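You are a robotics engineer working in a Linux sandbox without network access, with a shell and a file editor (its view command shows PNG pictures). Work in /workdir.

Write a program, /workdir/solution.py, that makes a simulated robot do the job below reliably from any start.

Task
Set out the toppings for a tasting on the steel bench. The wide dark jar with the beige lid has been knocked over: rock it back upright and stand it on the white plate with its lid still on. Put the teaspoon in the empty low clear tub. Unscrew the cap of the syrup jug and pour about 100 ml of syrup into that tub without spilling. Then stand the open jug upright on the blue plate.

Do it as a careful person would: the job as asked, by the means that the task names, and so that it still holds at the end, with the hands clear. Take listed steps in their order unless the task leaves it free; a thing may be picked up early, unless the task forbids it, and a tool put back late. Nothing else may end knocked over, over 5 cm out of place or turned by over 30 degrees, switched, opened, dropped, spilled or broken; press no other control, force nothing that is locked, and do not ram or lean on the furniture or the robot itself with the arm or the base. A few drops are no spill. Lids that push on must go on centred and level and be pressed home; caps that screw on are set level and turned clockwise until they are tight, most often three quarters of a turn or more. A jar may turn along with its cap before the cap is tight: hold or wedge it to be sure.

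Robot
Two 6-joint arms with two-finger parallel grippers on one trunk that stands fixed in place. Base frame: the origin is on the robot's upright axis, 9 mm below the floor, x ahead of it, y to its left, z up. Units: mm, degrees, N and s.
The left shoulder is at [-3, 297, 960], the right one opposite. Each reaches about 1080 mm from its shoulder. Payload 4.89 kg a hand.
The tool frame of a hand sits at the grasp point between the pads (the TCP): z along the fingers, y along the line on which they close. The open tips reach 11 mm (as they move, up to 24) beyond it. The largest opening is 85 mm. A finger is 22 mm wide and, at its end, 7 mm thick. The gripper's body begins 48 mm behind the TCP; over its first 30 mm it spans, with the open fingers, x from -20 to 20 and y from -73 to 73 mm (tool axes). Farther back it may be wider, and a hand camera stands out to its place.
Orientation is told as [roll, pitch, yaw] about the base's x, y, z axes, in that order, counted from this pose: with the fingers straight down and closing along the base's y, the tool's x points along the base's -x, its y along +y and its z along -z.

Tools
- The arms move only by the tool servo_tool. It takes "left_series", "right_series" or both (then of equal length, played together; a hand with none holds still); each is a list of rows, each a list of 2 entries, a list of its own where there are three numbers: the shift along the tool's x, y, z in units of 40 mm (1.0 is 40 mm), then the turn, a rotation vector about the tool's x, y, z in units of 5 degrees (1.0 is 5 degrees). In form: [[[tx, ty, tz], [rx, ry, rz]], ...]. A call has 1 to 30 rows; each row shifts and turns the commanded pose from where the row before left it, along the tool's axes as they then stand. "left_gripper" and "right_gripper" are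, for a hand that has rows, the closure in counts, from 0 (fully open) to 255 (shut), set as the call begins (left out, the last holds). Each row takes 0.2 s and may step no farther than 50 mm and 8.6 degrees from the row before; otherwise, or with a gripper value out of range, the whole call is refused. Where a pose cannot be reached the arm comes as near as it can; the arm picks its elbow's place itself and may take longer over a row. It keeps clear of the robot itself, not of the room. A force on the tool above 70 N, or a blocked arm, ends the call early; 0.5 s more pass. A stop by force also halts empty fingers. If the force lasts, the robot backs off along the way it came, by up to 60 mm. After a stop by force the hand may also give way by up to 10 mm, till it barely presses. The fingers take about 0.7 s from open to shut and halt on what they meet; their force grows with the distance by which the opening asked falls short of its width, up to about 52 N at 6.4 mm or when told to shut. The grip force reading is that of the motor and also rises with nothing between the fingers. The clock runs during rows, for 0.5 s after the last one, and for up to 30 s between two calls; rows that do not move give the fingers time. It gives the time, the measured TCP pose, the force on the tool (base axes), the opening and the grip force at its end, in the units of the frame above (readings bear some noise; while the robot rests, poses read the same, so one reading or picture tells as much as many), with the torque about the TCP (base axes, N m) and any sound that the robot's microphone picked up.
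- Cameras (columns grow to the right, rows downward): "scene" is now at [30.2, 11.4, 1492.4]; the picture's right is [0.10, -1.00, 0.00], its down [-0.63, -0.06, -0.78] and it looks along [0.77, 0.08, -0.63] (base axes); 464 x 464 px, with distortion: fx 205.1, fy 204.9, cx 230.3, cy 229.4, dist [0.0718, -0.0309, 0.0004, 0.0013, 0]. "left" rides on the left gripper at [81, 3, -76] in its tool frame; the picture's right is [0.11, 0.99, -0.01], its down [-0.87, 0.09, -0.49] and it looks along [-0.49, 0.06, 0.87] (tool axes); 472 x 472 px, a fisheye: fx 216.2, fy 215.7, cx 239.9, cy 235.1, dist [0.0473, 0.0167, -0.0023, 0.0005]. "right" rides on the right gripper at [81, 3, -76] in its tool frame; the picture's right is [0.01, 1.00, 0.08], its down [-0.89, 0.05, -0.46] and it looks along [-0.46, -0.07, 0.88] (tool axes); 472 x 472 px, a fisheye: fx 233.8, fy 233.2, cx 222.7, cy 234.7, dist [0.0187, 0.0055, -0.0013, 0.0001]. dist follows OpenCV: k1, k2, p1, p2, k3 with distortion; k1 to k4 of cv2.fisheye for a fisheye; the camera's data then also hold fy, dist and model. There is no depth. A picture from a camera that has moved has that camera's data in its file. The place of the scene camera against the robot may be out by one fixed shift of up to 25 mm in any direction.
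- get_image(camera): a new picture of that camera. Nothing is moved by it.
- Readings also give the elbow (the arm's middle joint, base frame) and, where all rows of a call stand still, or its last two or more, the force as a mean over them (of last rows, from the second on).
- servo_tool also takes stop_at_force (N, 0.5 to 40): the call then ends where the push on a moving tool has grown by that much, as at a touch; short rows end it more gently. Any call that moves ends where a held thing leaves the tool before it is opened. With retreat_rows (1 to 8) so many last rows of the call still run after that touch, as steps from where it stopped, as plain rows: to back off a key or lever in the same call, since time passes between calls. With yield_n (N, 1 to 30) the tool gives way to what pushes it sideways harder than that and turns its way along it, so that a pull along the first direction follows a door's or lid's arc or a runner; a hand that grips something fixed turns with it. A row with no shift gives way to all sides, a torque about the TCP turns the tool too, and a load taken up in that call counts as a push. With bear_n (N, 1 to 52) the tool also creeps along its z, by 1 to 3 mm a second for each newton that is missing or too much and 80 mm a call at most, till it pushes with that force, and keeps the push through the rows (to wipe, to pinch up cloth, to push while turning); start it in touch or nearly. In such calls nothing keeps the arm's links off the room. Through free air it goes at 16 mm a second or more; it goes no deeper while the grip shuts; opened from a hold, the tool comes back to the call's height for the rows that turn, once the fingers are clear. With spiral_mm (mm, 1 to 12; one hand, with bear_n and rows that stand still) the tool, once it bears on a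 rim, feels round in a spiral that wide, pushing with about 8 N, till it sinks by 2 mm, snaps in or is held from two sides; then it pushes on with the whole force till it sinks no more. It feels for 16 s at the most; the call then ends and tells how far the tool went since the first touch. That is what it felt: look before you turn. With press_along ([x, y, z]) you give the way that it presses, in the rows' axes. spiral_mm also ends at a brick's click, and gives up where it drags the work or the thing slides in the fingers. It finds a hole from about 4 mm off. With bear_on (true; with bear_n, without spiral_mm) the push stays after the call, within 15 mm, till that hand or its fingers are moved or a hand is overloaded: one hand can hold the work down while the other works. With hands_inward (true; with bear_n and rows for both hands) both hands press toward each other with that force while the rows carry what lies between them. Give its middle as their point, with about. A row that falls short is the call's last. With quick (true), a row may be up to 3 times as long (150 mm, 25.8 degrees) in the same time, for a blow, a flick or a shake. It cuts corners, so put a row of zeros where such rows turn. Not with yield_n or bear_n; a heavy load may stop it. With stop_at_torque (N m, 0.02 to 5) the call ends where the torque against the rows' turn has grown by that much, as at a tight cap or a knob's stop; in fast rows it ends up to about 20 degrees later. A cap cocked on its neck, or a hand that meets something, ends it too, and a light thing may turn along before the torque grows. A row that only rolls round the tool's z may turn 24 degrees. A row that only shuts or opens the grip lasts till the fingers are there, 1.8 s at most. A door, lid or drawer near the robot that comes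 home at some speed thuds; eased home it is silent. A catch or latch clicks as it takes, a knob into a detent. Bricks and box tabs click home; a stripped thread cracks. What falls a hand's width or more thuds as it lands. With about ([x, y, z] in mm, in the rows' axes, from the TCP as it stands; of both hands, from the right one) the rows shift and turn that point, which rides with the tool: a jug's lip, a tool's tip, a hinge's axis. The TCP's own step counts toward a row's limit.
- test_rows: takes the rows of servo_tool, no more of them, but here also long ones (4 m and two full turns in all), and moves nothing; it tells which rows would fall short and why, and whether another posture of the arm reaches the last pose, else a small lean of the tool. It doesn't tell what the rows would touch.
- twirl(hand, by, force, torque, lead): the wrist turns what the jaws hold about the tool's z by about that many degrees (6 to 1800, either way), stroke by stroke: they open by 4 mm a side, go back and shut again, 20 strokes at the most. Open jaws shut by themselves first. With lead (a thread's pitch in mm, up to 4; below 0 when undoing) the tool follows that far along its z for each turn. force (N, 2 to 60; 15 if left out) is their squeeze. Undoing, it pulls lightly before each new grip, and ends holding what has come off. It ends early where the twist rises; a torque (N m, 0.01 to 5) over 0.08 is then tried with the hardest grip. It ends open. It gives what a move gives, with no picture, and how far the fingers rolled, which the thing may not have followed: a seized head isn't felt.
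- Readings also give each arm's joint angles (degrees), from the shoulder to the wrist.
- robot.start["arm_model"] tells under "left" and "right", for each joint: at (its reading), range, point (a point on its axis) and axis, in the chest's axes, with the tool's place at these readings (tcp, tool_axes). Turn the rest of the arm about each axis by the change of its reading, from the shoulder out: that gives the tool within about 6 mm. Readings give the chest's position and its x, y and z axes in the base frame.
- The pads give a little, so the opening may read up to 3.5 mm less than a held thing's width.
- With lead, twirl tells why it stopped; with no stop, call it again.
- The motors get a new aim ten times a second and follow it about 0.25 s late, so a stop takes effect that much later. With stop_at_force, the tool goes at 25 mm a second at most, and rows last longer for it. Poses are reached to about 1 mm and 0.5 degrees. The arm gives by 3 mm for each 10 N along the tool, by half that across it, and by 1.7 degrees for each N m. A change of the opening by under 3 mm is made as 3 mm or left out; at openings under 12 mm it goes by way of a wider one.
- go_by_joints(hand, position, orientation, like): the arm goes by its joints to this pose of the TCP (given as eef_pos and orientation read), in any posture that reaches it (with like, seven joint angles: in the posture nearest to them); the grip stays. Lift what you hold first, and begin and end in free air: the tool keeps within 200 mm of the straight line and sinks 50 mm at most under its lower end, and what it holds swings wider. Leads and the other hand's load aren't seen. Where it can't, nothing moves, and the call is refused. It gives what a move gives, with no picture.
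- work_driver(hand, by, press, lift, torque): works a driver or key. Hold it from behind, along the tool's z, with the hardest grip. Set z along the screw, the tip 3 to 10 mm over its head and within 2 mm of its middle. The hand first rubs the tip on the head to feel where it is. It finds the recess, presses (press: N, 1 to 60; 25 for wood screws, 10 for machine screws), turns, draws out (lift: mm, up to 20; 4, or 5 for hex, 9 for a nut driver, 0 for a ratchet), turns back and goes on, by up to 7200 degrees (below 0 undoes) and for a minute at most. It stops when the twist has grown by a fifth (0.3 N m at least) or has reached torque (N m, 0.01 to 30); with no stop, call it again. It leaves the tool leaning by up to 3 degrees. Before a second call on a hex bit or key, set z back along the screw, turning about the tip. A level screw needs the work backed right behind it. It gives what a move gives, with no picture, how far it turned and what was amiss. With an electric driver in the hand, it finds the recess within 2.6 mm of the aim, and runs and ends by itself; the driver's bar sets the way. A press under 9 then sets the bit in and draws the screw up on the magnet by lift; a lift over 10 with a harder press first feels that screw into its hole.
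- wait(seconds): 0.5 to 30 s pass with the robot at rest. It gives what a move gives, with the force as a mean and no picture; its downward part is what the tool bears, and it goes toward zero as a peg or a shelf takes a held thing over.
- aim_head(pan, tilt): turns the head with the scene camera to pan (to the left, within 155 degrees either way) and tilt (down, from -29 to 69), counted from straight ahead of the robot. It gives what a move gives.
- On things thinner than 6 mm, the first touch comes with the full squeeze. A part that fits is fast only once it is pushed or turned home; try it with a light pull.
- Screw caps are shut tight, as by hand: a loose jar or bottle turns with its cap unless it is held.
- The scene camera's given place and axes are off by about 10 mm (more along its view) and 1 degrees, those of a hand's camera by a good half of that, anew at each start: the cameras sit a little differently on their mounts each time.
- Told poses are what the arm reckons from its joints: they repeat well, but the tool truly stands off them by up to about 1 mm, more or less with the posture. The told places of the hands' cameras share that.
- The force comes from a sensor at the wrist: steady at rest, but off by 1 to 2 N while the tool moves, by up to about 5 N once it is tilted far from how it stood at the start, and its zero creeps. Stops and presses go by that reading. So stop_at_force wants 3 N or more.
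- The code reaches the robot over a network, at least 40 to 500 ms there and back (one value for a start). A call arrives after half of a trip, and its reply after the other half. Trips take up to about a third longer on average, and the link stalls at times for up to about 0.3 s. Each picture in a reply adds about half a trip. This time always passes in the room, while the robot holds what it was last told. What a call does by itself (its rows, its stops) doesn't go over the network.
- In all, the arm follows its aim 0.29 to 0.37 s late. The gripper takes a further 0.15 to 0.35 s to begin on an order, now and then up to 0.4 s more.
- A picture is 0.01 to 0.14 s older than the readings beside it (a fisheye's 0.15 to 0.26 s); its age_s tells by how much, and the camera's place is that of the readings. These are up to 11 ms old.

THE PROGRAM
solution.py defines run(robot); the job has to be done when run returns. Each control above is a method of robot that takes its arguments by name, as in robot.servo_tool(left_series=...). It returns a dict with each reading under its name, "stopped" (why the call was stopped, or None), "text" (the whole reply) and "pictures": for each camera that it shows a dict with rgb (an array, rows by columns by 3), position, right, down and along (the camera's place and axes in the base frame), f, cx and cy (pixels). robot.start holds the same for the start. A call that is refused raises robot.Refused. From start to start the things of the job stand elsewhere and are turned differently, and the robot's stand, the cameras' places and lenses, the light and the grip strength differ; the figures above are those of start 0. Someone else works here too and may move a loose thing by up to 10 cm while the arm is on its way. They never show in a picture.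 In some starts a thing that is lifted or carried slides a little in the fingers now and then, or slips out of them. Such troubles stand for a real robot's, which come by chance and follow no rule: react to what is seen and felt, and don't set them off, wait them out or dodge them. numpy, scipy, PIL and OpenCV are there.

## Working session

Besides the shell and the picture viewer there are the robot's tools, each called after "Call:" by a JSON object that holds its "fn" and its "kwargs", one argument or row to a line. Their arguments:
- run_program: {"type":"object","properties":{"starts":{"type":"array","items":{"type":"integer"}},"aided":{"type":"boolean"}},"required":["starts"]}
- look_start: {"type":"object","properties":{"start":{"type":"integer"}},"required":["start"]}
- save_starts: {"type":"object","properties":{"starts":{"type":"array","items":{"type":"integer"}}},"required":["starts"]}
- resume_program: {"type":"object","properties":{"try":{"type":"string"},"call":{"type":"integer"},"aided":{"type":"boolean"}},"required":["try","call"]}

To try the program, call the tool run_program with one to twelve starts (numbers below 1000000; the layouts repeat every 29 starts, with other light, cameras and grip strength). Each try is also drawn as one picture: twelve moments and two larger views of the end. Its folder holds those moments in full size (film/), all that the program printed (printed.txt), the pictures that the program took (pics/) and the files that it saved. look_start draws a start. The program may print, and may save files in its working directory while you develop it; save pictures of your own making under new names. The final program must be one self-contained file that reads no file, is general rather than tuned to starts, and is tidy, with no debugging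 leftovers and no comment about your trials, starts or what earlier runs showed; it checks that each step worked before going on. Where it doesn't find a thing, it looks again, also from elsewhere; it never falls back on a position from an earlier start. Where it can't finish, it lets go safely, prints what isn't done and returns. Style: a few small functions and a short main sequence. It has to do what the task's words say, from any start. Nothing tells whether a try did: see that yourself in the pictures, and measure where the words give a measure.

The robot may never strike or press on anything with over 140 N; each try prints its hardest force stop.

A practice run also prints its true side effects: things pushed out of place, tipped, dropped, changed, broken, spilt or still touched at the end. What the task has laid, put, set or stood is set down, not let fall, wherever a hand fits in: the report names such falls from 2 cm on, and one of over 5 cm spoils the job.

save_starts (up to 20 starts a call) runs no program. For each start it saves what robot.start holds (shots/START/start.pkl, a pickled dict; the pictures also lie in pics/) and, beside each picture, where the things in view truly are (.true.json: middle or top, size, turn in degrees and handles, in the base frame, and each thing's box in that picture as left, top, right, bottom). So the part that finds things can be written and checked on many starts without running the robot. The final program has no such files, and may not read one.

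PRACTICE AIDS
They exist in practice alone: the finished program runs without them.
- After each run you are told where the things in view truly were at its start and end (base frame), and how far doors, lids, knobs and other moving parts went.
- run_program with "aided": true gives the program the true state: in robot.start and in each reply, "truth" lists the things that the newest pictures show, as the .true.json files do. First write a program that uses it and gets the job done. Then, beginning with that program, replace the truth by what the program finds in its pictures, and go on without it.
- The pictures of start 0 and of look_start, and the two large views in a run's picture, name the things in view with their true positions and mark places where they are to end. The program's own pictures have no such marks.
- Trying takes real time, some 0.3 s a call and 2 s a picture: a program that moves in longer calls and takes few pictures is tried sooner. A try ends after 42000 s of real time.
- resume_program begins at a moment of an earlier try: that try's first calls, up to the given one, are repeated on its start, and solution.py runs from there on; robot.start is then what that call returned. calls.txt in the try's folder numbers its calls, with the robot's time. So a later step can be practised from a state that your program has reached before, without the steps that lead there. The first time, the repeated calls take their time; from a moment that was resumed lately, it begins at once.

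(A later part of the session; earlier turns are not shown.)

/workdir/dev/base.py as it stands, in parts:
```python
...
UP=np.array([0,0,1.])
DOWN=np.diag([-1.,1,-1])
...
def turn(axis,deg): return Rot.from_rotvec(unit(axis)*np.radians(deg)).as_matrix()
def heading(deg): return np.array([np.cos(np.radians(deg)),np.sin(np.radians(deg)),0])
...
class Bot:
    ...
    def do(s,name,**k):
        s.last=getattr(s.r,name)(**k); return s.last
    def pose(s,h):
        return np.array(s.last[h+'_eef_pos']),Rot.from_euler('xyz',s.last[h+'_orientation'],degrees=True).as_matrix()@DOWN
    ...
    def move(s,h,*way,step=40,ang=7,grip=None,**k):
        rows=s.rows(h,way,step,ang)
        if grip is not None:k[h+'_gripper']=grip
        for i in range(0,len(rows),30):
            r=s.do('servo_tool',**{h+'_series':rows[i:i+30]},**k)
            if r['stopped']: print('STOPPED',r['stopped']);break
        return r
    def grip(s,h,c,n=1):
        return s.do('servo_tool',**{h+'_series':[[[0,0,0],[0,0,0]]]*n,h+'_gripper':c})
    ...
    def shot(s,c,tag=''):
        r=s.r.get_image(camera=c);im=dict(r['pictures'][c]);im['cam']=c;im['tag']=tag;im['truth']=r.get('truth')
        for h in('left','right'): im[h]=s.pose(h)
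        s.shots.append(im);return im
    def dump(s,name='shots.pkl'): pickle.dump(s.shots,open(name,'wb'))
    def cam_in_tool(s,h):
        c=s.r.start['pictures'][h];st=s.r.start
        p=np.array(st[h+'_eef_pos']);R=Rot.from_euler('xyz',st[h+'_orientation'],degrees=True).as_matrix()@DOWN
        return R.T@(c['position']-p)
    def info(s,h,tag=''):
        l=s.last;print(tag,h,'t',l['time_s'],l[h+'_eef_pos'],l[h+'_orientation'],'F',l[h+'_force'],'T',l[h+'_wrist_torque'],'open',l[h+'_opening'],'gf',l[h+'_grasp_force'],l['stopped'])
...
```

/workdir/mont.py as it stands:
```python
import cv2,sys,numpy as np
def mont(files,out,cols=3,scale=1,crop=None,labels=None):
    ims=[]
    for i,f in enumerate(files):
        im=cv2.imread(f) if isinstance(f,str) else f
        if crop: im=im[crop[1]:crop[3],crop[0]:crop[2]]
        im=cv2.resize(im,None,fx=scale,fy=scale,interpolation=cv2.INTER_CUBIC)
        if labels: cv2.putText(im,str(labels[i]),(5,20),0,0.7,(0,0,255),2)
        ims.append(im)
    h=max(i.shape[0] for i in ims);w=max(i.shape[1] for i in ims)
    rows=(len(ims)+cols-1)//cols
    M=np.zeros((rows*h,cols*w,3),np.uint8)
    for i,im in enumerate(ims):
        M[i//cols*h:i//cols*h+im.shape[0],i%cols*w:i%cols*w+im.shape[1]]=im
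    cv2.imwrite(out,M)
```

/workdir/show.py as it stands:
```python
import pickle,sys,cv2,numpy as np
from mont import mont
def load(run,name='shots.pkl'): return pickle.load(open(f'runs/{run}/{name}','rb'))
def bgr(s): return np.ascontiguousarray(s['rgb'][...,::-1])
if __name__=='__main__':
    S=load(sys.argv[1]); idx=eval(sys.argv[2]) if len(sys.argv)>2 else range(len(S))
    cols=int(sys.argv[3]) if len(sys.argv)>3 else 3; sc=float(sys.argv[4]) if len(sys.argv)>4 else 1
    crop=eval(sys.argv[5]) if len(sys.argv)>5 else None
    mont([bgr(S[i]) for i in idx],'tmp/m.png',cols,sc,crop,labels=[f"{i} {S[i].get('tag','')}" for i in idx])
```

View /workdir/tmp/m.png

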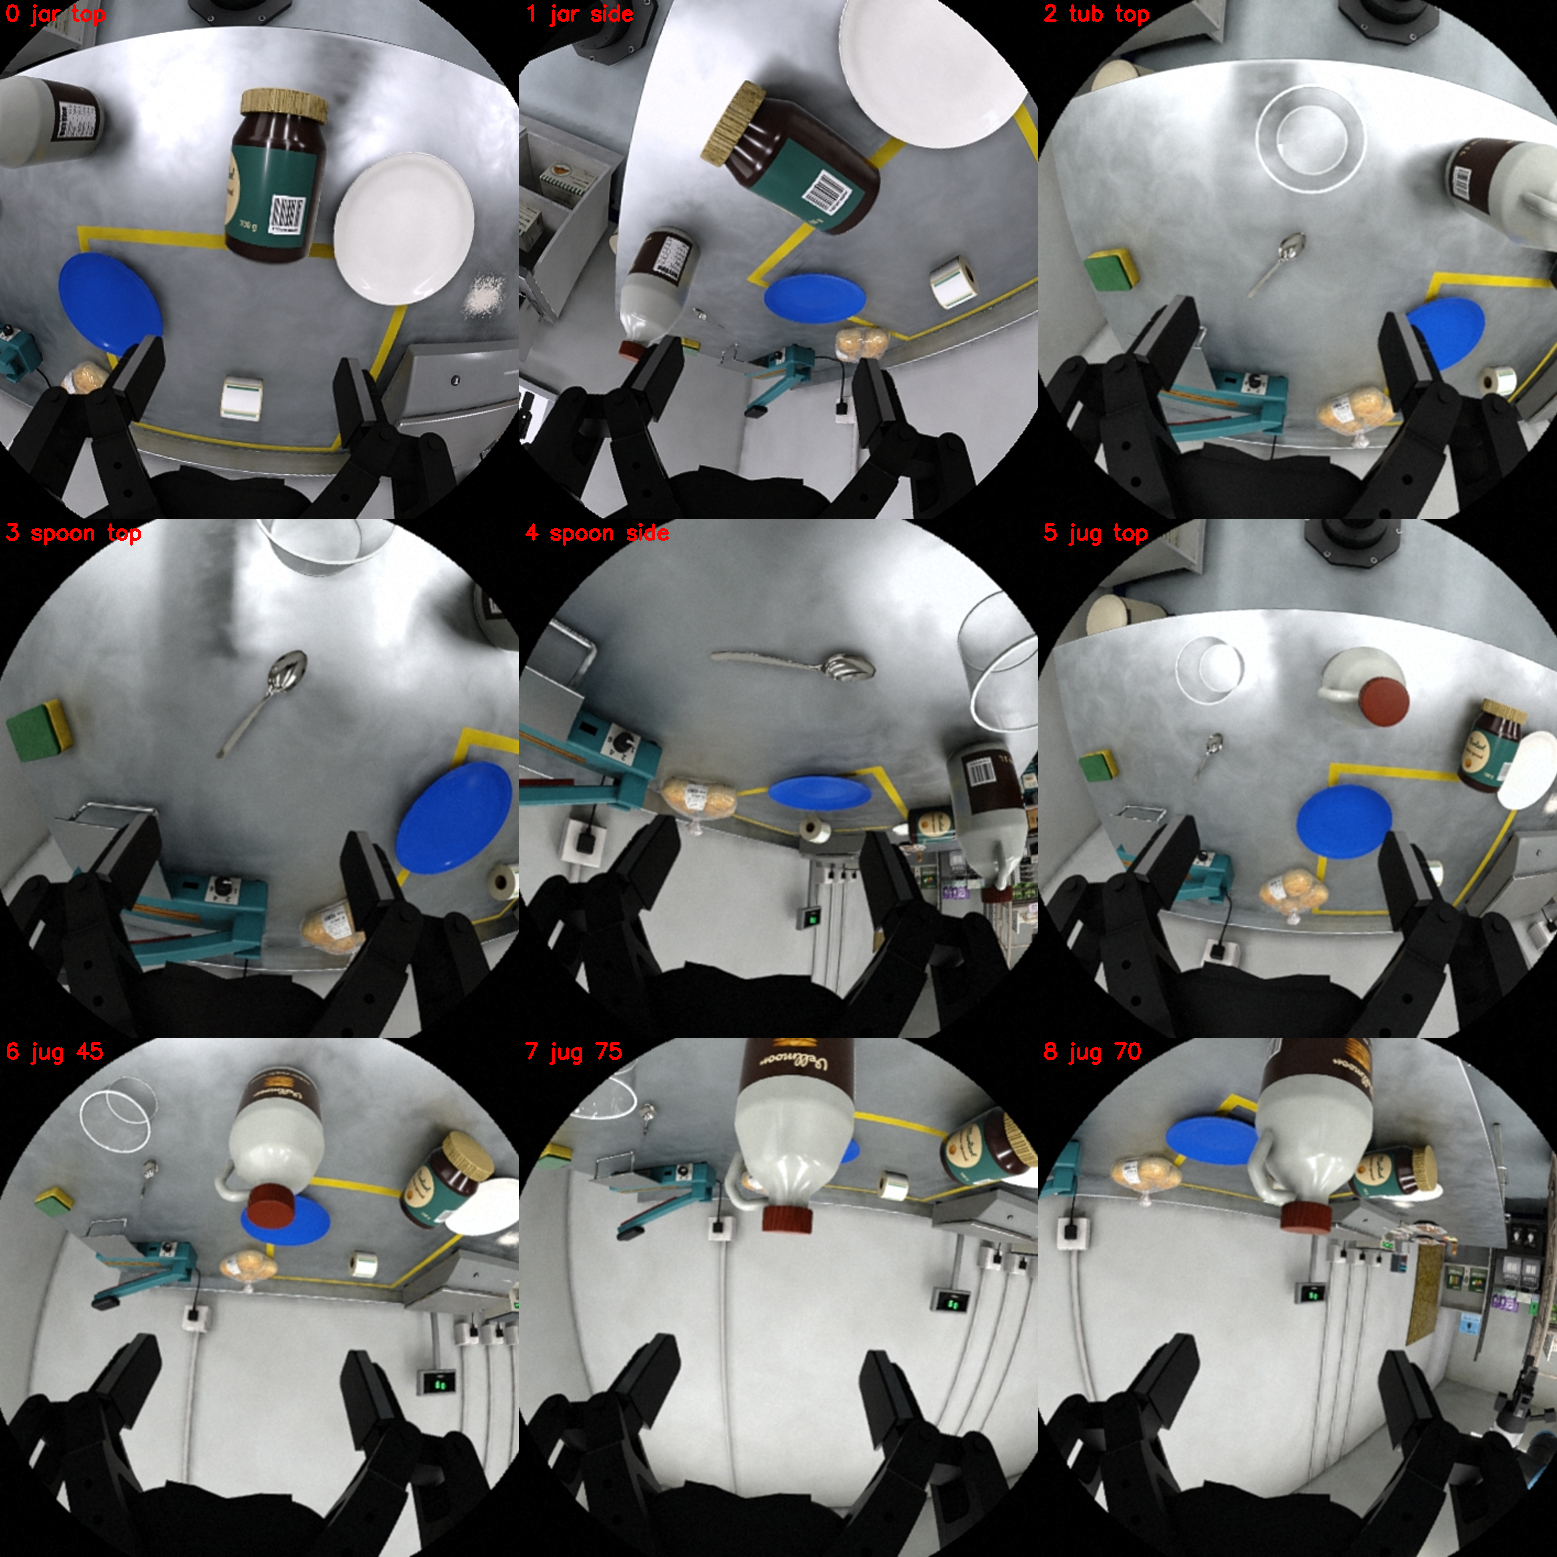

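```bash
cd /workdir; cat > dev/cam.py <<'E'
def project(c,P):
    d=np.asarray(P,float)-c['position']
    x,y,z=d@c['right'],d@c['down'],d@c['along']
    k=c['dist']
    if c['model']=='fisheye':
        r=np.hypot(x,y)+1e-9;t=np.arctan2(r,z);t2=t*t
        s=t*(1+t2*(k[0]+t2*(k[1]+t2*(k[2]+t2*k[3]))))/r
        u,v=x*s,y*s
    else:
        z=np.maximum(z,1e-3);x,y=x/z,y/z;r2=x*x+y*y
        s=1+r2*(k[0]+r2*(k[1]+r2*k[4]))
        u,v=x*s+2*k[2]*x*y+k[3]*(r2+2*x*x),y*s+k[2]*(r2+2*y*y)+2*k[3]*x*y
    return np.stack([u*c['f']+c['cx'],v*c['fy']+c['cy']],-1)
def rays(c,uv):
    uv=np.asarray(uv,float);K=np.array([[c['f'],0,c['cx']],[0,c['fy'],c['cy']],[0,0,1]])
    if c['model']=='fisheye':
        x,y=(uv[...,0]-c['cx'])/c['f'],(uv[...,1]-c['cy'])/c['fy'];r=np.hypot(x,y)+1e-12;t=r.copy();k=c['dist']
        for i in range(8):
            t2=t*t;t=r/(1+t2*(k[0]+t2*(k[1]+t2*(k[2]+t2*k[3]))))
        d=np.stack([x/r*np.sin(t),y/r*np.sin(t),np.cos(t)],-1)
    else:
        n=cv2.undistortPoints(uv.reshape(-1,1,2),K,np.array(c['dist'])).reshape(uv.shape)
        d=np.concatenate([n,np.ones(n.shape[:-1]+(1,))],-1);d/=np.linalg.norm(d,axis=-1,keepdims=True)
    return d@np.array([c['right'],c['down'],c['along']])
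def rectify(c,o,ex,ey,w,h,mm=0.25,grid=10):
    a,b=np.meshgrid(np.arange(-w,w,mm),np.arange(-h,h,mm))
    uv=project(c,np.asarray(o,float)+a[...,None]*np.asarray(ex,float)+b[...,None]*np.asarray(ey,float)).astype(np.float32)
    im=cv2.remap(np.ascontiguousarray(c['rgb'][...,::-1]),uv[...,0],uv[...,1],cv2.INTER_CUBIC)
    if grid:
        for x in np.arange(-(w//grid)*grid,w,grid):
            for y in np.arange(-(h//grid)*grid,h,grid):
                cv2.circle(im,(int((x+w)/mm),int((y+h)/mm)),2 if x%50==0 and y%50==0 else 1,(0,0,255) if x==0 or y==0 else (0,255,255),-1)
    return im
E
cat > t2.py <<'E'
exec(open('dev/base.py').read());exec(open('dev/cam.py').read())
from show import *
S=load('005_start15');z0=856
a=rectify(S[7],[738,-64,z0+150],[0,-1,0],[0,0,-1],80,90)
b=rectify(S[0],[805,205,z0+46],heading(88),heading(178),70,90)
c=rectify(S[3],[899,-322,z0+6],heading(55),heading(-35),50,90)
cv2.imwrite('tmp/m.png',np.hstack([a,b,c]))
print(S[7]['position'],S[0]['position'])
E
python3 t2.py
```

```text
Traceback (most recent call last):
  File "/workdir/t2.py", line 4, in <module>
    a=rectify(S[7],[738,-64,z0+150],[0,-1,0],[0,0,-1],80,90)
  File "<string>", line 27, in rectify
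  File "<string>", line 3, in project
ValueError: setting an array element with a sequence. The requested array has an inhomogeneous shape after 2 dimensions. The detected shape was (2, 3) + inhomogeneous part.
```

View /workdir/tmp/m.png

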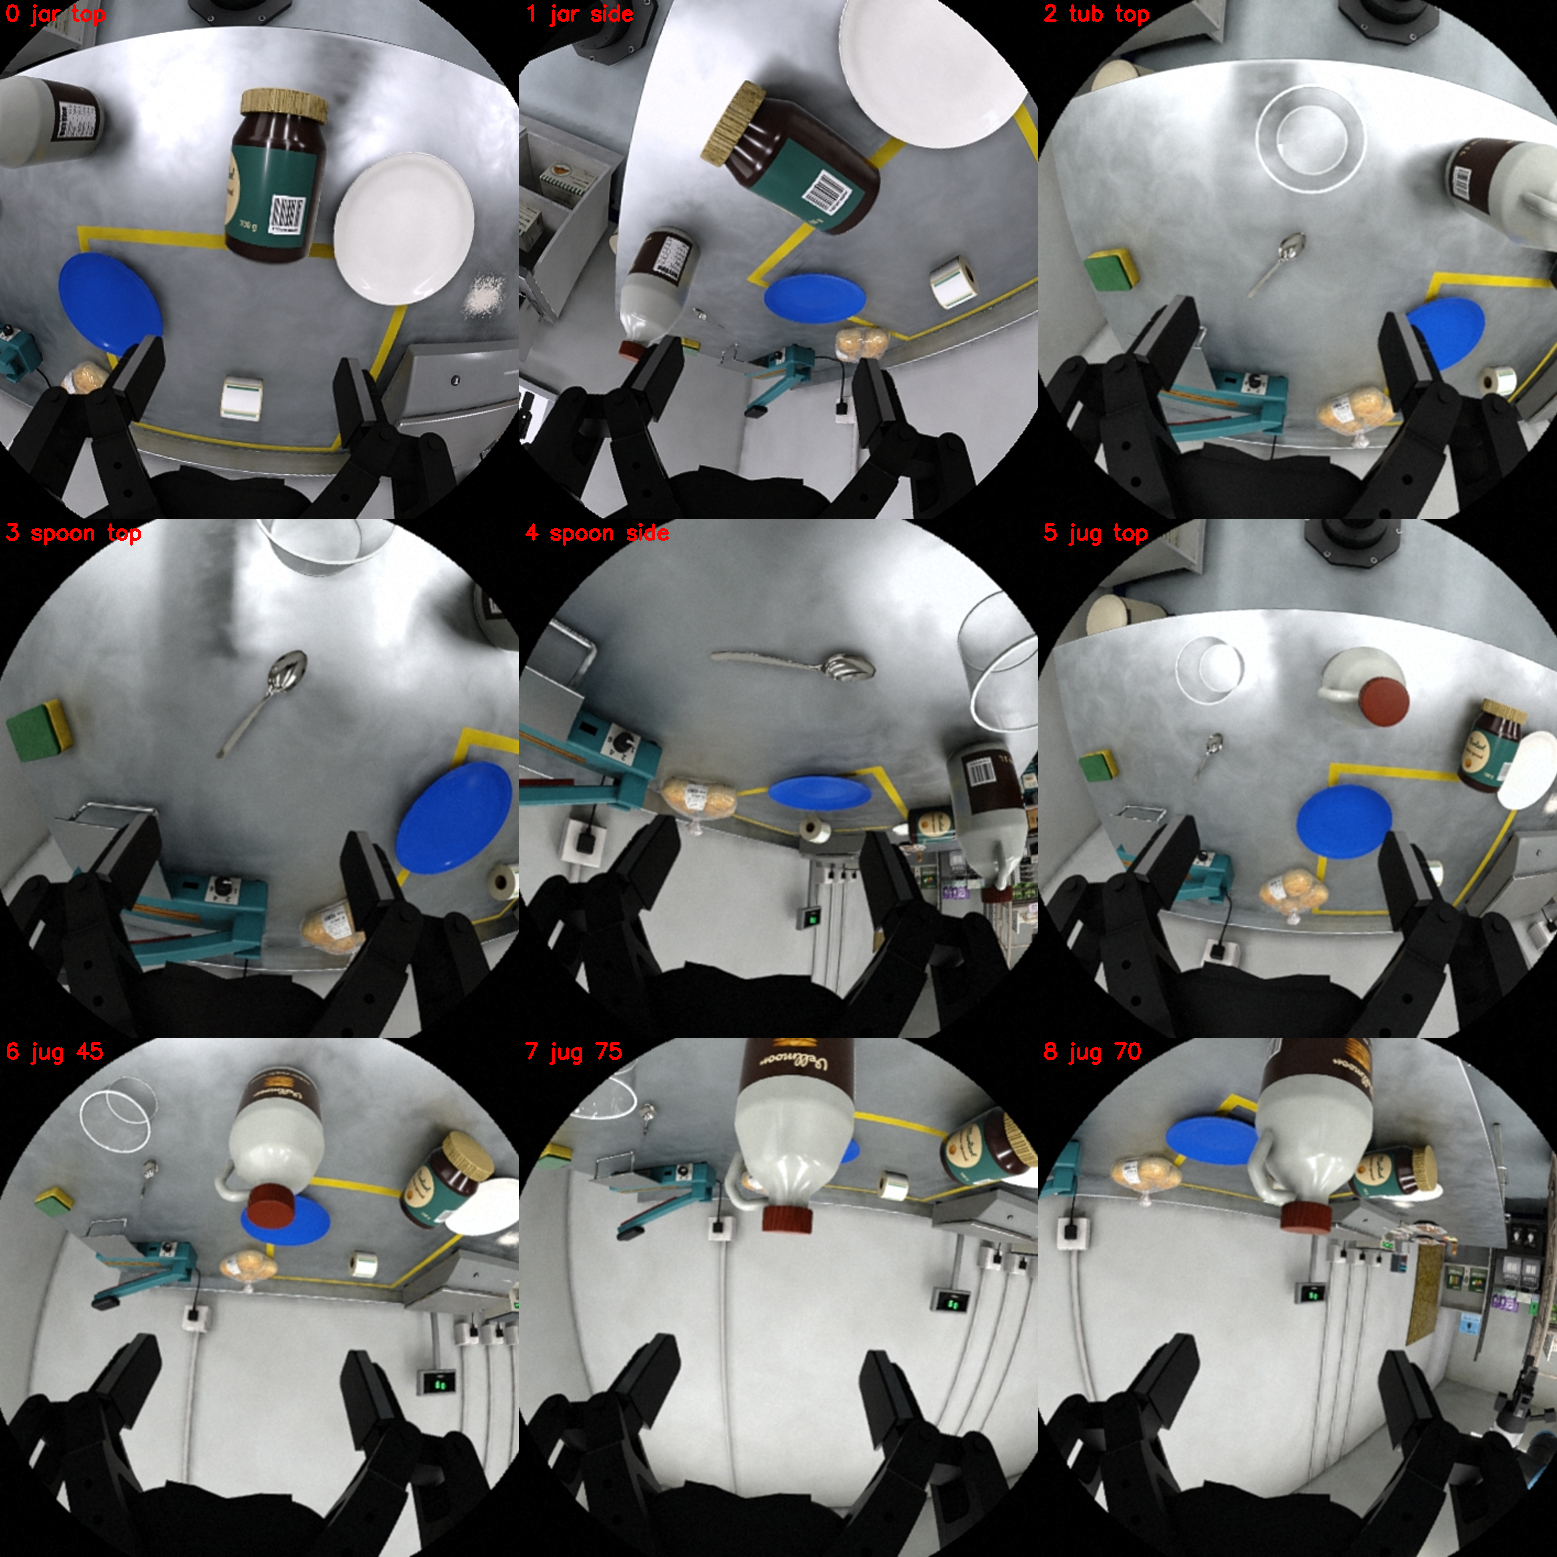

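```bash
cd /workdir; sed -i "s/im\[h\]=s.pose(h)/im[h+'_pose']=s.pose(h)/" dev/base.py; sed -i "s/;z0=856/;z0=856\nfor s in S: s['right']=np.cross(s['down'],s['along'])/" t2.py; rm tmp/m.png; python3 t2.py
```

```text
[ 526.4  -63.4 1073.8] [ 786.8  204.9 1166.4]
```

View /workdir/tmp/m.png

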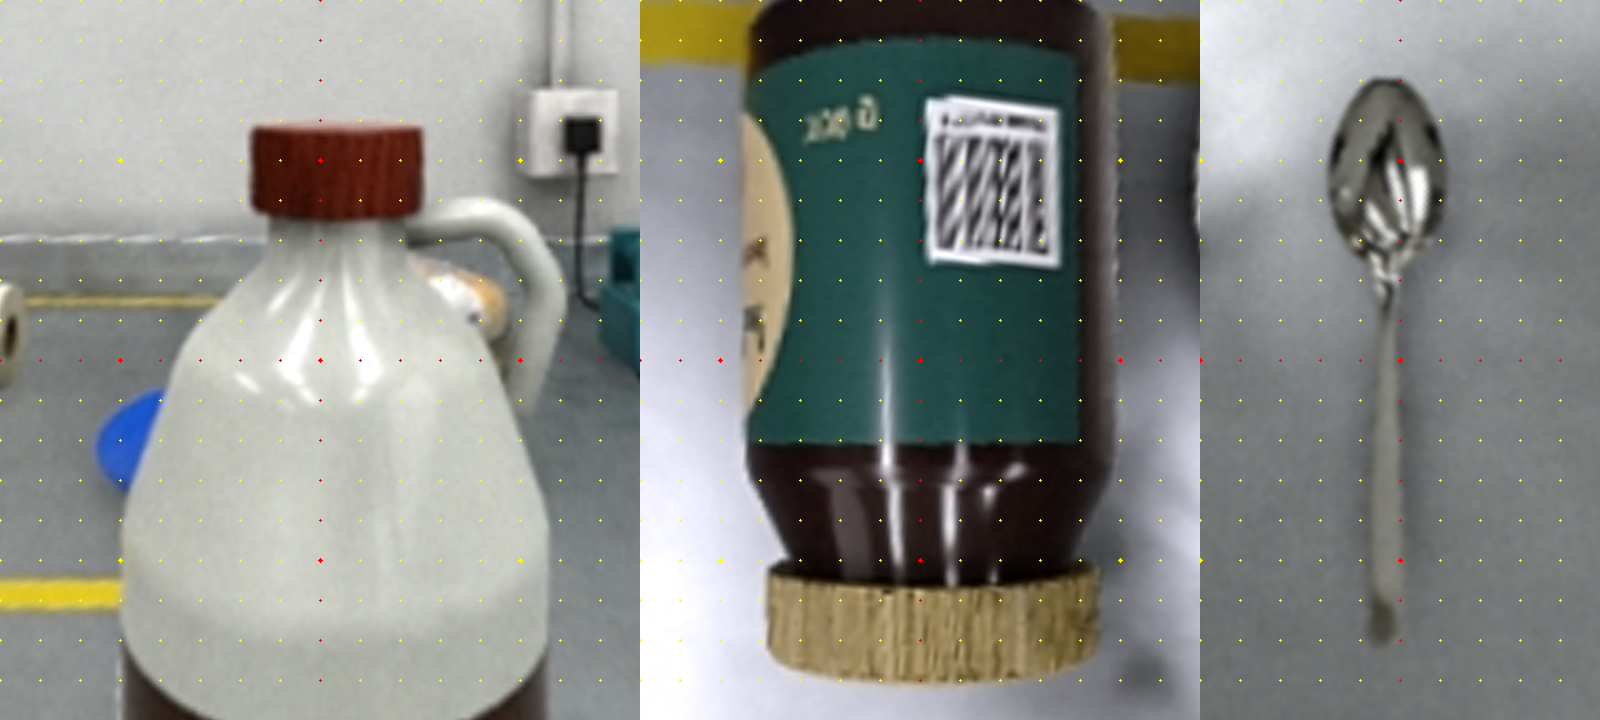

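```bash
cd /workdir; cat > dev/e2.py <<'E'
def tr(b,*names):
    for t in b.last['truth']:
        if any(n in t['name'] for n in names): print('   ',t['name'],t['centre'],t['yaw'],t['tilt'],{k:v for k,v in t.items() if k not in('name','centre','yaw','tilt','size','foot_top_z','box','handles')})
def run(robot):
    b=Bot(robot);h='right'
    z0=856
    cap=np.array([738,-64,z0+199.])
    b.move('left',(np.array([450,450,1250]),DOWN))
    R=turn(UP,90)@DOWN
    R=DOWN
    R=turn(UP,-80)@DOWN
    b.move(h,(cap+[0,0,70],R));b.info(h);b.shot(h,'above')
    b.do('wait',seconds=1);b.info(h,'zero')
    b.move(h,(cap+[0,0,14],R),step=15);b.info(h)
    b.grip(h,255);b.info(h,'shut');b.shot(h,'shut')
    b.do('wait',seconds=1);b.info(h,'shut');tr(b,'jug')
    b.move(h,(cap+[0,0,44],R),step=10);b.do('wait',seconds=1);b.info(h,'lifted');tr(b,'jug')
    b.do('wait',seconds=1);b.info(h,'lifted');tr(b,'jug')
    b.move(h,(cap+[0,0,0],R),step=5,stop_at_force=12);b.info(h,'down');print(b.last['text'][:300])
    b.do('wait',seconds=1);b.info(h,'down');tr(b,'jug')
    for i in range(6):
        b.do('servo_tool',right_series=[[[0,0,0],[0,0,0]]]*(10 if i==0 else 0)+[[[0,0,0],[0,0,-1]]]*3,bear_n=40,bear_on=True);b.info(h,'turn');tr(b,'jug')
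    b.shot(h,'turned');b.shot('scene');print(b.last['text'])
    b.dump()
E
cat dev/base.py dev/e2.py > solution.py
```

```text
(no output)
```

Call:
{"fn": "run_program", "kwargs": {
  "starts": [15],
  "aided": true
}}

```text
start 15: the program ran to its end; ended at 32 s after 21 calls; force stops 0; side effects: maple/cap is still touched; picture: runs/006_start15/film.png
truly, at the start (base frame, mm): hazelnut spread jar middle [805.0, 205.0, 902.0], turned 88.0 degrees; side plate middle [852.0, 377.0, 866.0], turned 140.0 degrees; maple syrup jug middle [738.0, -68.0, 959.0], turned -87.0 degrees; portion tub middle [727.0, -280.0, 887.0], turned -41.0 degrees; side plate middle [1018.0, -38.0, 866.0], turned -48.0 degrees; teaspoon middle [899.0, -322.0, 864.0], turned 145.0 degrees; jug cap middle [738.0, -64.0, 1055.0], turned -52.0 degrees; jar lid middle [735.0, 208.0, 902.0], turned 88.0 degrees
truly, at the end (base frame, mm): hazelnut spread jar middle [805.0, 205.0, 902.0], turned 88.0 degrees; side plate middle [852.0, 377.0, 866.0], turned 140.0 degrees; maple syrup jug middle [739.0, -69.0, 959.0], turned -86.0 degrees; portion tub middle [727.0, -280.0, 887.0], turned -41.0 degrees; side plate middle [1018.0, -38.0, 866.0], turned -48.0 degrees; teaspoon middle [899.0, -322.0, 864.0], turned 145.0 degrees; jug cap middle [739.0, -65.0, 1056.0], turned 39.0 degrees; jar lid middle [735.0, 208.0, 902.0], turned 88.0 degrees; sample drawer middle [804.0, 81.0, 733.0], slid to 0.0 (shut 0.0, open 360.0)
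truly, parts that move: sample drawer slides from 0 (shut) to 360 (open) mm: 0 at the start, 0 to 0 on the way, 0 at the end
rasp_force: 0.0
left_joint angles: [-24.4, -14.4, 0.0, 86.5, 72.1, 90.0, -24.3]
left_elbow: [-34.1, 370.0, 1372.1]
right_e
down right t 21.3 [738.4, -63.7, 1069.7] [0.2, -0.3, -79.7] F [-0.2, -0.2, -9.3] T [-0.06, 0.02, 0.02] open 40.3 gf 75.8 None
    maple syrup jug [739.0, -68.0, 959.0] -86.0 1 {}
    jug cap [738.0, -64.0, 1055.0] -52.0 1 {}
turn right t 24.7 [739.1, -65.2, 1069.5] [0.5, -0.1, -65.0] F [2.1, -3.1, 29.7] T [0.12, 0.3, -0.05] open 40.3 gf 76.2 None
    maple syrup jug [740.0, -69.0, 959.0] -86.0 0 {}
    jug cap [739.0, -65.0, 1055.0] -37.0 0 {}
turn right t 26.1 [738.9, -65.1, 1069.5] [0.3, -0.4, -50.0] F [3.4, -2.4, 29.1] T [0.01, 0.53, -0.05] open 40.3 gf 76.3 None
    maple syrup jug [739.0, -69.0, 959.0] -86.0 0 {}
    jug cap [739.0, -65.0, 1055.0] -22.0 0 {}
turn right t 27.4 [738.8, -65.2, 1069.6] [0.2, -0.4, -35.1] F [4.2, -1.8, 29.3] T [-0.19, 0.53, -0.05] open 40.3 gf 75.8 None
    maple syrup jug [739.0, -69.0, 959.0] -86.0 0 {}
    jug cap [739.0, -65.0, 1055.0] -7.0 0 {}
turn right t 28.8 [738.7, -65.2, 1069.6] [0.1, -0.6, -20.0] F [3.2, -2.1, 30.0] T [-0.19, 0.41, -0.05] open 40.3 gf 76.3 None
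    maple syrup jug [739.0, -69.0, 959.0] -86.0 0 {}
    jug cap [739.0, -65.0, 1055.0] 8.0 0 {}
turn right t 30.2 [738.7, -65.3, 1069.6] [0.0, -0.7, -4.8] F [1.8, -3.2, 29.4] T [-0.07, 0.25, -0.04] open 40.3 gf 76.3 None
    maple syrup jug [739.0, -69.0, 959.0] -86.0 0 {}
    jug cap [739.0, -65.0, 1056.0] 24.0 0 {}
turn right t 31.5 [738.6, -65.4, 1069.6] [-0.1, -0.9, 10.1] F [1.5, -3.0, 28.2] T [-0.13, 0.25, -0.06] open 40.3 gf 75.9 None
    maple syrup jug [739.0, -69.0, 959.0] -86.0 0 {}
    jug cap [739.0, -65.0, 1056.0] 39.0 0 {}
time_s: 31.5
left_eef_pos: [448.9, 449.1, 1250.2]
left_orientation: [0.0, -0.1, 0.0]
left_force: [0.4, 0.0, -0.2]
left_wrist_torque: [0.0, 0.06, -0.02]
left_opening: 85.1
left_grasp_force: 0.1
left_joint angles: [-24.4, -14.4, 0.0, 86.5, 72.1, 90.0, -24.3]
left_elbow: [-34.1, 370.0, 1372.1]
right_eef_pos: [738.6, -65.4, 1069.6]
right_orientation: [-0.1, -0.9, 10.1]
right_force: [1.5, -3.0, 28.2]
right_still pressing with: 40
right_wrist_torque: [-0.13, 0.25, -0.06]
right_opening: 40.3
right_grasp_force: 75.9
right_joint angles: [17.6, 37.6, 0.0, 50.5, 88.9, 90.2, 7.5]
right_elbow: [305.2, -335.0, 1296.9]
right joints allow a turn about the tool's z of: [160.0, -180.0]
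chest position: [-0.5, 0.0, 960.0]
chest axes: [[1.0, 0.0, 0.0006], [0.0, 1.0, 0.0], [-0.0006, 0.0, 1.0]]
head pan, tilt: [4.2, 40.1]
```

```bash
cd /workdir; head -22 runs/006_start15/printed.txt | cut -c1-200; python3 show.py 006_start15 "range(4)" 4 0.85
```

```text
 right t 5.3 [737.1, -64.1, 1125.5] [-0.2, -0.2, -80.0] F [0.0, -0.2, -0.4] T [0.03, -0.02, 0.02] open 85.1 gf 0.0 None
zero right t 7.0 [737.1, -64.2, 1125.3] [-0.1, -0.1, -79.9] F [0.2, 0.1, 0.1] T [-0.02, 0.01, 0.0] open 85.1 gf 0.1 None
 right t 8.6 [738.4, -64.1, 1069.6] [-0.1, -0.1, -79.9] F [-0.2, 0.3, -0.1] T [-0.04, -0.03, 0.01] open 85.1 gf 0.1 None
shut right t 11.1 [738.4, -64.3, 1069.4] [-0.2, 0.2, -80.2] F [-2.4, -0.5, 0.3] T [0.0, 0.08, 0.0] open 40.3 gf 75.8 None
shut right t 12.8 [738.4, -64.3, 1069.4] [-0.2, 0.2, -80.2] F [-1.8, -0.1, 0.1] T [-0.06, 0.16, 0.01] open 40.3 gf 76.0 None
    maple syrup jug [738.0, -68.0, 959.0] -87.0 0 {}
    jug cap [738.0, -64.0, 1055.0] -52.0 0 {}
lifted right t 15.7 [738.7, -64.3, 1098.8] [0.2, 0.2, -80.2] F [0.0, -0.2, -11.1] T [0.02, -0.02, -0.01] open 39.9 gf 75.5 None
    maple syrup jug [739.0, -68.0, 988.0] -87.0 0 {}
    jug cap [739.0, -64.0, 1084.0] -52.0 0 {}
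lifted right t 17.3 [738.8, -64.3, 1098.8] [0.2, 0.2, -80.2] F [0.3, -0.2, -11.3] T [0.02, 0.04, 0.0] open 39.9 gf 76.0 None
    maple syrup jug [739.0, -68.0, 988.0] -87.0 0 {}
    jug cap [739.0, -64.0, 1084.0] -52.0 0 {}
STOPPED stopped in row 9 (right hand): the force on the tool changed by as much as was asked; the commanded pose now lies on the row's line, as far along as the tool got
down right t 19.8 [738.2, -64.7, 1069.7] [0.2, -0.2, -79.7] F [0.2, -0.4, -7.4] T [0.03, -0.02, 0.02] open 40.3 gf 76.0 stopped in row 9 (right hand): the force on the tool changed by as much as was a
time_s: 19.8
left_eef_pos: [450.1, 449.1, 1250.1]
left_orientation: [0.0, 0.0, 0.0]
left_force: [0.6, 0.1, -0.3]
left_wrist_torque: [-0.01, 0.07, -0.02]
left_opening: 85.1
left_grasp_force: 0.0
```

View /workdir/tmp/m.png

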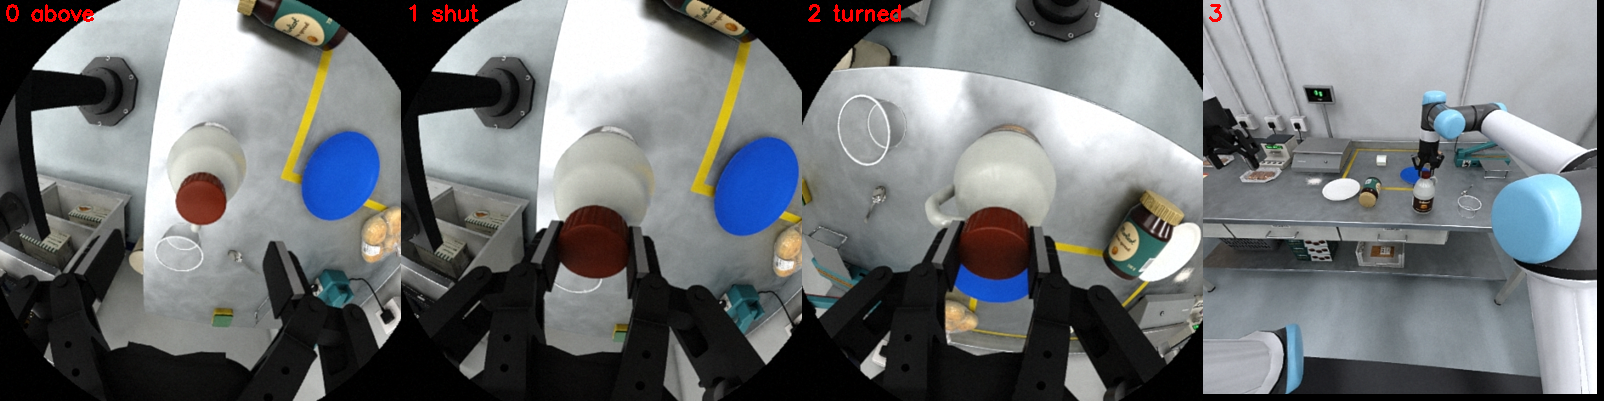

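```bash
cd /workdir; cat >> dev/base.py <<'E'
def tr(b,*names):
    for t in b.last['truth']:
        if any(n in t['name'] for n in names): print('   ',t['name'],t['centre'],t['yaw'],t['tilt'],{k:v for k,v in t.items() if k not in('name','centre','yaw','tilt','size','foot_top_z','box','handles')})
def note(b):
    print('   ',[l for l in b.last['text'].split('\n') if not any(l.startswith(k) for k in('time_s','left_e','right_e','left_o','right_o','left_f','right_f','left_w','right_w','left_g','right_g','left_j','right_j','chest','head','left joints','right joints'))])
ZERO=[[0,0,0],[0,0,0]]
E
cat > dev/e3.py <<'E'
def run(robot):
    b=Bot(robot);h='right'
    z0=856
    cap=np.array([738,-64,z0+199.])
    b.move('left',(np.array([450,450,1250]),DOWN))
    R=turn(UP,-60)@DOWN
    b.move(h,(cap+[0,0,70],R),(cap+[0,0,14],R),step=20);b.shot(h,'above')
    b.grip(h,255)
    b.do('servo_tool',right_series=[ZERO]*10,bear_n=45,bear_on=True);b.info(h,'press')
    for i in range(8):
        b.do('servo_tool',right_series=[[[0,0,0],[0,0,-0.15]]],bear_n=45,bear_on=True);b.info(h,'turn');tr(b,'cap')
    b.do('servo_tool',right_series=[[[0,0,0],[0,0,-1]]]*10,bear_n=45);b.info(h,'turn');tr(b,'jug')
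    b.grip(h,60);b.move(h,(cap+[0,0,14],R));b.info(h)
    b.do('twirl',hand=h,by=-1200,lead=-3,force=25);b.info(h,'twirl');note(b);tr(b,'jug')
    p,R=b.pose(h)
    b.move(h,(p+[0,0,40],R),step=10);b.info(h,'up');tr(b,'jug');b.shot(h,'off')
    spot=np.array([650,-170,z0+24.])
    b.move(h,(spot+[0,0,250],R),(spot+[0,0,15],R));b.move(h,(spot-[0,0,10],R),step=3,stop_at_force=4);b.info(h,'cap down');tr(b,'cap')
    b.grip(h,60);b.move(h,(spot+[0,0,250],R));tr(b,'cap')
    def look(h,target,dist,az,tilt,tag):
        R=turn(UP,az)@turn([0,1,0],-tilt)@DOWN
        p=target-R[:,2]*dist-R@b.cam_in_tool(h)
        r=b.move(h,(p,R),grip=0);b.info(h,tag)
        b.shot(h,tag)
    look(h,cap,150,0,10,'top')
    look(h,cap-[0,0,10],150,0,78,'side')
    b.dump()
E
cat dev/base.py dev/e3.py > solution.py
```

```text
(no output)
```

Call:
{"fn": "run_program", "kwargs": {
  "starts": [15],
  "aided": true
}}

```text
start 15: the program ran to its end; ended at 71 s after 27 calls; force stops 0; side effects: none; picture: runs/007_start15/film.png
truly, at the start (base frame, mm): hazelnut spread jar middle [805.0, 205.0, 902.0], turned 88.0 degrees; side plate middle [852.0, 377.0, 866.0], turned 140.0 degrees; maple syrup jug middle [738.0, -68.0, 959.0], turned -87.0 degrees; portion tub middle [727.0, -280.0, 887.0], turned -41.0 degrees; side plate middle [1018.0, -38.0, 866.0], turned -48.0 degrees; teaspoon middle [899.0, -322.0, 864.0], turned 145.0 degrees; jug cap middle [738.0, -64.0, 1055.0], turned -52.0 degrees; jar lid middle [735.0, 208.0, 902.0], turned 88.0 degrees
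truly, at the end (base frame, mm): hazelnut spread jar middle [805.0, 205.0, 902.0], turned 88.0 degrees; side plate middle [852.0, 377.0, 866.0], turned 140.0 degrees; maple syrup jug middle [709.0, -66.0, 959.0], turned 88.0 degrees; portion tub middle [727.0, -280.0, 887.0], turned -41.0 degrees; side plate middle [1018.0, -38.0, 866.0], turned -48.0 degrees; teaspoon middle [899.0, -322.0, 864.0], turned 145.0 degrees; jug cap middle [709.0, -70.0, 1055.0], turned 128.0 degrees; jar lid middle [735.0, 208.0, 902.0], turned 88.0 degrees; sample drawer middle [804.0, 81.0, 733.0], slid to 0.0 (shut 0.0, open 360.0)
truly, parts that move: sample drawer slides from 0 (shut) to 360 (open) mm: 0 at the start, 0 to 0 on the way, 0 at the end
 76.8 None
    jug cap [737.0, -64.0, 1055.0] -49.0 0 {}
turn right t 16.7 [737.0, -64.5, 1068.8] [0.9, -0.3, -56.3] F [-2.3, -1.4, 45.4] T [0.02, 0.19, -0.07] open 40.9 gf 76.9 None
    jug cap [737.0, -64.0, 1055.0] -48.0 0 {}
turn right t 17.6 [737.0, -64.5, 1068.8] [1.0, -0.2, -55.9] F [-1.7, -1.6, 44.8] T [-0.06, 0.12, -0.05] open 40.9 gf 77.2 None
    jug cap [737.0, -64.0, 1055.0] -47.0 0 {}
turn right t 18.6 [737.0, -64.5, 1068.8] [1.0, -0.3, -54.9] F [-2.4, -1.7, 45.4] T [0.09, 0.13, -0.06] open 40.9 gf 77.2 None
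    jug cap [737.0, -64.0, 1055.0] -46.0 0 {}
turn right t 19.6 [737.0, -64.5, 1068.8] [1.1, -0.2, -54.0] F [-1.5, -1.6, 44.3] T [-0.02, 0.08, -0.02] open 40.9 gf 77.5 None
    jug cap [737.0, -64.0, 1055.0] -45.0 0 {}
turn right t 22.4 [736.9, -64.3, 1069.7] [0.4, -0.6, -4.4] F [-0.6, -1.6, 46.4] T [0.11, 0.46, -0.06] open 40.9 gf 77.0 None
    maple syrup jug [738.0, -68.0, 959.0] -87.0 0 {}
    jug cap [737.0, -64.0, 1055.0] 4.0 0 {}
 right t 27.1 [738.2, -63.7, 1047.2] [-0.4, -0.5, -59.2] F [0.6, -0.2, 6.3] T [-0.03, -0.01, 0.19] open 66.7 gf 8.5 None
twirl right t 55.9 [735.6, -63.6, 1061.6] [-0.5, 0.3, -9.7] F [0.1, -0.3, 0.1] T [0.04, 0.0, 0.02] open 0.0 gf 60.9 the grip shut on nothing
    ['left_mean force: [0.04, -0.06, -0.07]', 'right_mean force: [-0.03, -0.33, -0.11]', 'fingers rolled: -230.0', 'strokes: 2', 'stopped: the grip shut on nothing']
    maple syrup jug [700.0, -78.0, 959.0] 90.0 0 {}
    jug cap [701.0, -82.0, 1055.0] 130.0 0 {}
up right t 57.5 [735.5, -63.8, 1101.1] [-0.5, 0.3, -9.7] F [0.1, 0.3, -0.3] T [-0.04, 0.01, -0.01] open 0.0 gf 60.6 None
    maple syrup jug [700.0, -78.0, 959.0] 90.0 0 {}
    jug cap [701.0, -82.0, 1055.0] 130.0 0 {}
STOPPED stopped in row 8 (right hand): the force on the tool changed by as much as was asked; the commanded pose now lies on the row's line, as far along as the tool got
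cap down right t 62.5 [649.9, -170.0, 880.6] [-0.5, 0.3, -9.7] F [-0.6, 0.2, 0.8] T [0.0, -0.09, 0.02] open 0.0 gf 60.4 stopped in row 8 (right hand): the force on the tool changed by as much as was asked; the commanded pose now lies on the row's line, as far along as the tool got
    jug cap [706.0, -76.0, 1055.0] 130.0 0 {}
    jug cap [709.0, -70.0, 1055.0] 128.0 0 {}
top right t 68.2 [799.3, -65.9, 1141.5] [-0.4, -9.6, 0.0] F [0.4, 0.0, 0.5] T [0.04, 0.04, -0.01] open 85.1 gf 0.1 None
side right t 71.2 [680.1, -66.6, 1134.9] [1.7, -78.3, -1.7] F [2.2, -0.1, 1.8] T [0.02, 0.3, -0.04] open 85.1 gf 0.1 None
```

```bash
cd /workdir; head -12 runs/007_start15/printed.txt | cut -c1-200; cat runs/007_start15/calls.txt | tr '\n' ';'
cat > dev/e4.py <<'E'
def run(robot):
    b=Bot(robot);h='right'
    b.info(h,'resumed');note(b)
    b.do('wait',seconds=1);b.info(h,'wait');note(b)
    b.do('servo_tool',right_series=[ZERO]);b.info(h,'zero');note(b)
    b.do('servo_tool',right_series=[[[0,0,-5/40],[0,0,0]]]);b.info(h,'-5');note(b)
    b.do('servo_tool',right_series=[[[0,0,-5/40],[0,0,0]]]);b.info(h,'-5');note(b)
    b.grip(h,60);b.info(h,'open');note(b)
    b.do('wait',seconds=1);b.info(h,'wait');note(b)
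    p,R=b.pose(h)
    b.move(h,(np.array([737,-64,1069]),R));b.info(h)
    p,R=b.pose(h)
    b.move(h,(np.array([737,-64,1069]),R));b.info(h)
    b.do('twirl',hand=h,by=-1200,lead=-3,force=25);b.info(h,'twirl');note(b);tr(b,'jug')
E
cat dev/base.py dev/e4.py > solution.py
```

```text
press right t 11.9 [737.1, -64.6, 1068.8] [0.9, -0.1, -60.2] F [-2.1, -1.2, 43.5] T [-0.09, 0.21, -0.03] open 40.9 gf 77.6 None
turn right t 12.8 [737.1, -64.5, 1068.8] [1.0, -0.2, -59.3] F [-2.8, -2.2, 45.4] T [0.14, 0.08, -0.06] open 40.9 gf 77.3 None
    jug cap [737.0, -64.0, 1055.0] -51.0 0 {}
turn right t 13.8 [737.0, -64.6, 1068.8] [1.2, -0.2, -58.7] F [-2.0, -1.0, 45.3] T [0.05, 0.08, -0.06] open 40.9 gf 77.4 None
    jug cap [737.0, -64.0, 1055.0] -50.0 0 {}
turn right t 14.8 [737.0, -64.6, 1068.8] [1.2, -0.2, -57.7] F [-1.0, -1.5, 45.4] T [-0.05, 0.16, -0.03] open 40.9 gf 77.2 None
    jug cap [737.0, -64.0, 1055.0] -49.0 0 {}
turn right t 15.7 [737.0, -64.5, 1068.8] [1.0, -0.3, -57.3] F [-2.1, -1.4, 44.1] T [0.06, 0.17, -0.04] open 40.9 gf 76.8 None
    jug cap [737.0, -64.0, 1055.0] -49.0 0 {}
turn right t 16.7 [737.0, -64.5, 1068.8] [0.9, -0.3, -56.3] F [-2.3, -1.4, 45.4] T [0.02, 0.19, -0.07] open 40.9 gf 76.9 None
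    jug cap [737.0, -64.0, 1055.0] -48.0 0 {}
turn right t 17.6 [737.0, -64.5, 1068.8] [1.0, -0.2, -55.9] F [-1.7, -1.6, 44.8] T [-0.06, 0.12, -0.05] open 40.9 gf 77.2 None
1 2.1 s servo_tool;2 6.5 s servo_tool;3 6.6 s get_image;4 9.1 s servo_tool;5 11.9 s servo_tool;6 12.8 s servo_tool;7 13.8 s servo_tool;8 14.8 s servo_tool;9 15.7 s servo_tool;10 16.7 s servo_tool;11 17.6 s servo_tool;12 18.6 s servo_tool;13 19.6 s servo_tool;14 22.4 s servo_tool;15 24.8 s servo_tool;16 27.1 s servo_tool;17 55.9 s twirl;18 57.5 s servo_tool;19 57.5 s get_image;20 60.4 s servo_tool;21 62.5 s servo_tool;22 64.3 s servo_tool;23 66.4 s servo_tool;24 68.2 s servo_tool;25 68.3 s get_image;26 71.2 s servo_tool;27 71.3 s get_image;
```

Call:
{"fn": "resume_program", "kwargs": {
  "try": "007_start15",
  "call": 14,
  "aided": true
}}

```text
start 15: the program ran to its end; ended at 58 s after 9 calls; force stops 0; side effects: maple/cap is still touched; picture: runs/008_start15/film.png
truly, at the start (base frame, mm): hazelnut spread jar middle [805.0, 205.0, 902.0], turned 88.0 degrees; side plate middle [852.0, 377.0, 866.0], turned 140.0 degrees; maple syrup jug middle [738.0, -68.0, 959.0], turned -87.0 degrees; portion tub middle [727.0, -280.0, 887.0], turned -41.0 degrees; side plate middle [1018.0, -38.0, 866.0], turned -48.0 degrees; teaspoon middle [899.0, -322.0, 864.0], turned 145.0 degrees; jug cap middle [738.0, -64.0, 1055.0], turned -52.0 degrees; jar lid middle [735.0, 208.0, 902.0], turned 88.0 degrees
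truly, at the end (base frame, mm): hazelnut spread jar middle [805.0, 205.0, 902.0], turned 88.0 degrees; side plate middle [852.0, 377.0, 866.0], turned 140.0 degrees; maple syrup jug middle [738.0, -68.0, 959.0], turned -87.0 degrees; portion tub middle [727.0, -280.0, 887.0], turned -41.0 degrees; side plate middle [1018.0, -38.0, 866.0], turned -48.0 degrees; teaspoon middle [899.0, -322.0, 864.0], turned 145.0 degrees; jug cap middle [738.0, -64.0, 1063.0], turned -7.0 degrees; jar lid middle [735.0, 208.0, 902.0], turned 88.0 degrees; sample drawer middle [804.0, 81.0, 733.0], slid to 0.0 (shut 0.0, open 360.0)
truly, parts that move: sample drawer slides from 0 (shut) to 360 (open) mm: 0 at the start, 0 to 0 on the way, 0 at the end
resumed right t 22.4 [737.1, -64.3, 1069.6] [0.4, -0.6, -4.4] F [-0.6, -1.6, 46.4] T [0.11, 0.46, -0.06] open 40.9 gf 76.5 None
    []
wait right t 23.9 [737.0, -64.3, 1069.8] [0.3, -0.7, -4.4] F [-1.3, -1.4, 46.5] T [0.03, 0.36, -0.06] open 40.9 gf 76.7 None
    ['left_mean force: [1.29, -0.03, -0.17]', 'right_mean force: [-0.96, -1.56, 46.36]']
zero right t 24.9 [736.9, -64.3, 1069.9] [0.2, -0.8, -4.4] F [-1.6, -1.7, 46.5] T [0.02, 0.36, -0.07] open 40.9 gf 76.4 None
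    ['left_mean force: [1.27, -0.02, -0.19]', 'right_mean force: [-1.48, -1.54, 46.48]']
-5 right t 25.9 [737.0, -64.3, 1069.9] [0.3, -0.8, -4.0] F [-2.4, -1.2, 35.9] T [-0.11, 0.21, -0.06] open 40.9 gf 76.4 None
    []
-5 right t 26.8 [737.0, -64.3, 1069.9] [0.3, -0.8, -4.0] F [-1.5, -1.1, 27.2] T [-0.04, 0.12, -0.05] open 40.9 gf 77.2 None
    []
open right t 29.4 [737.0, -64.3, 1070.1] [0.3, -0.8, -4.0] F [-0.2, -0.4, 0.0] T [0.06, -0.05, 0.01] open 65.7 gf 0.0 None
    ['left_mean force: [0.0, 0.39, 0.5]', 'right_mean force: [-0.45, -0.35, 0.01]']
wait right t 30.9 [737.0, -64.3, 1070.0] [0.3, -0.8, -4.0] F [-0.2, -0.3, 0.3] T [0.05, -0.03, 0.0] open 65.7 gf 0.1 None
    ['left_mean force: [-0.03, 0.37, 0.53]', 'right_mean force: [-0.26, -0.36, 0.06]']
 right t 31.9 [736.5, -65.2, 1061.3] [-0.9, -0.5, -4.1] F [-1.5, -3.7, 14.4] T [-0.49, -0.04, -0.01] open 66.3 gf 5.8 None
 right t 32.9 [737.9, -62.3, 1062.9] [-0.2, -0.1, -4.0] F [0.0, -0.4, 2.8] T [0.07, -0.03, -0.02] open 66.3 gf 2.6 None
twirl right t 57.8 [738.3, -64.3, 1075.7] [-0.6, -0.4, 166.0] F [-0.1, -0.4, 0.1] T [0.08, -0.03, -0.01] open 40.9 gf 79.1 it has come off its thread and is still held
    ['fingers rolled: -350.0', 'strokes: 3', 'stopped: it has come off its thread and is still held']
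    maple syrup jug [738.0, -68.0, 959.0] -87.0 0 {}
    jug cap [738.0, -64.0, 1063.0] -7.0 1 {}
```

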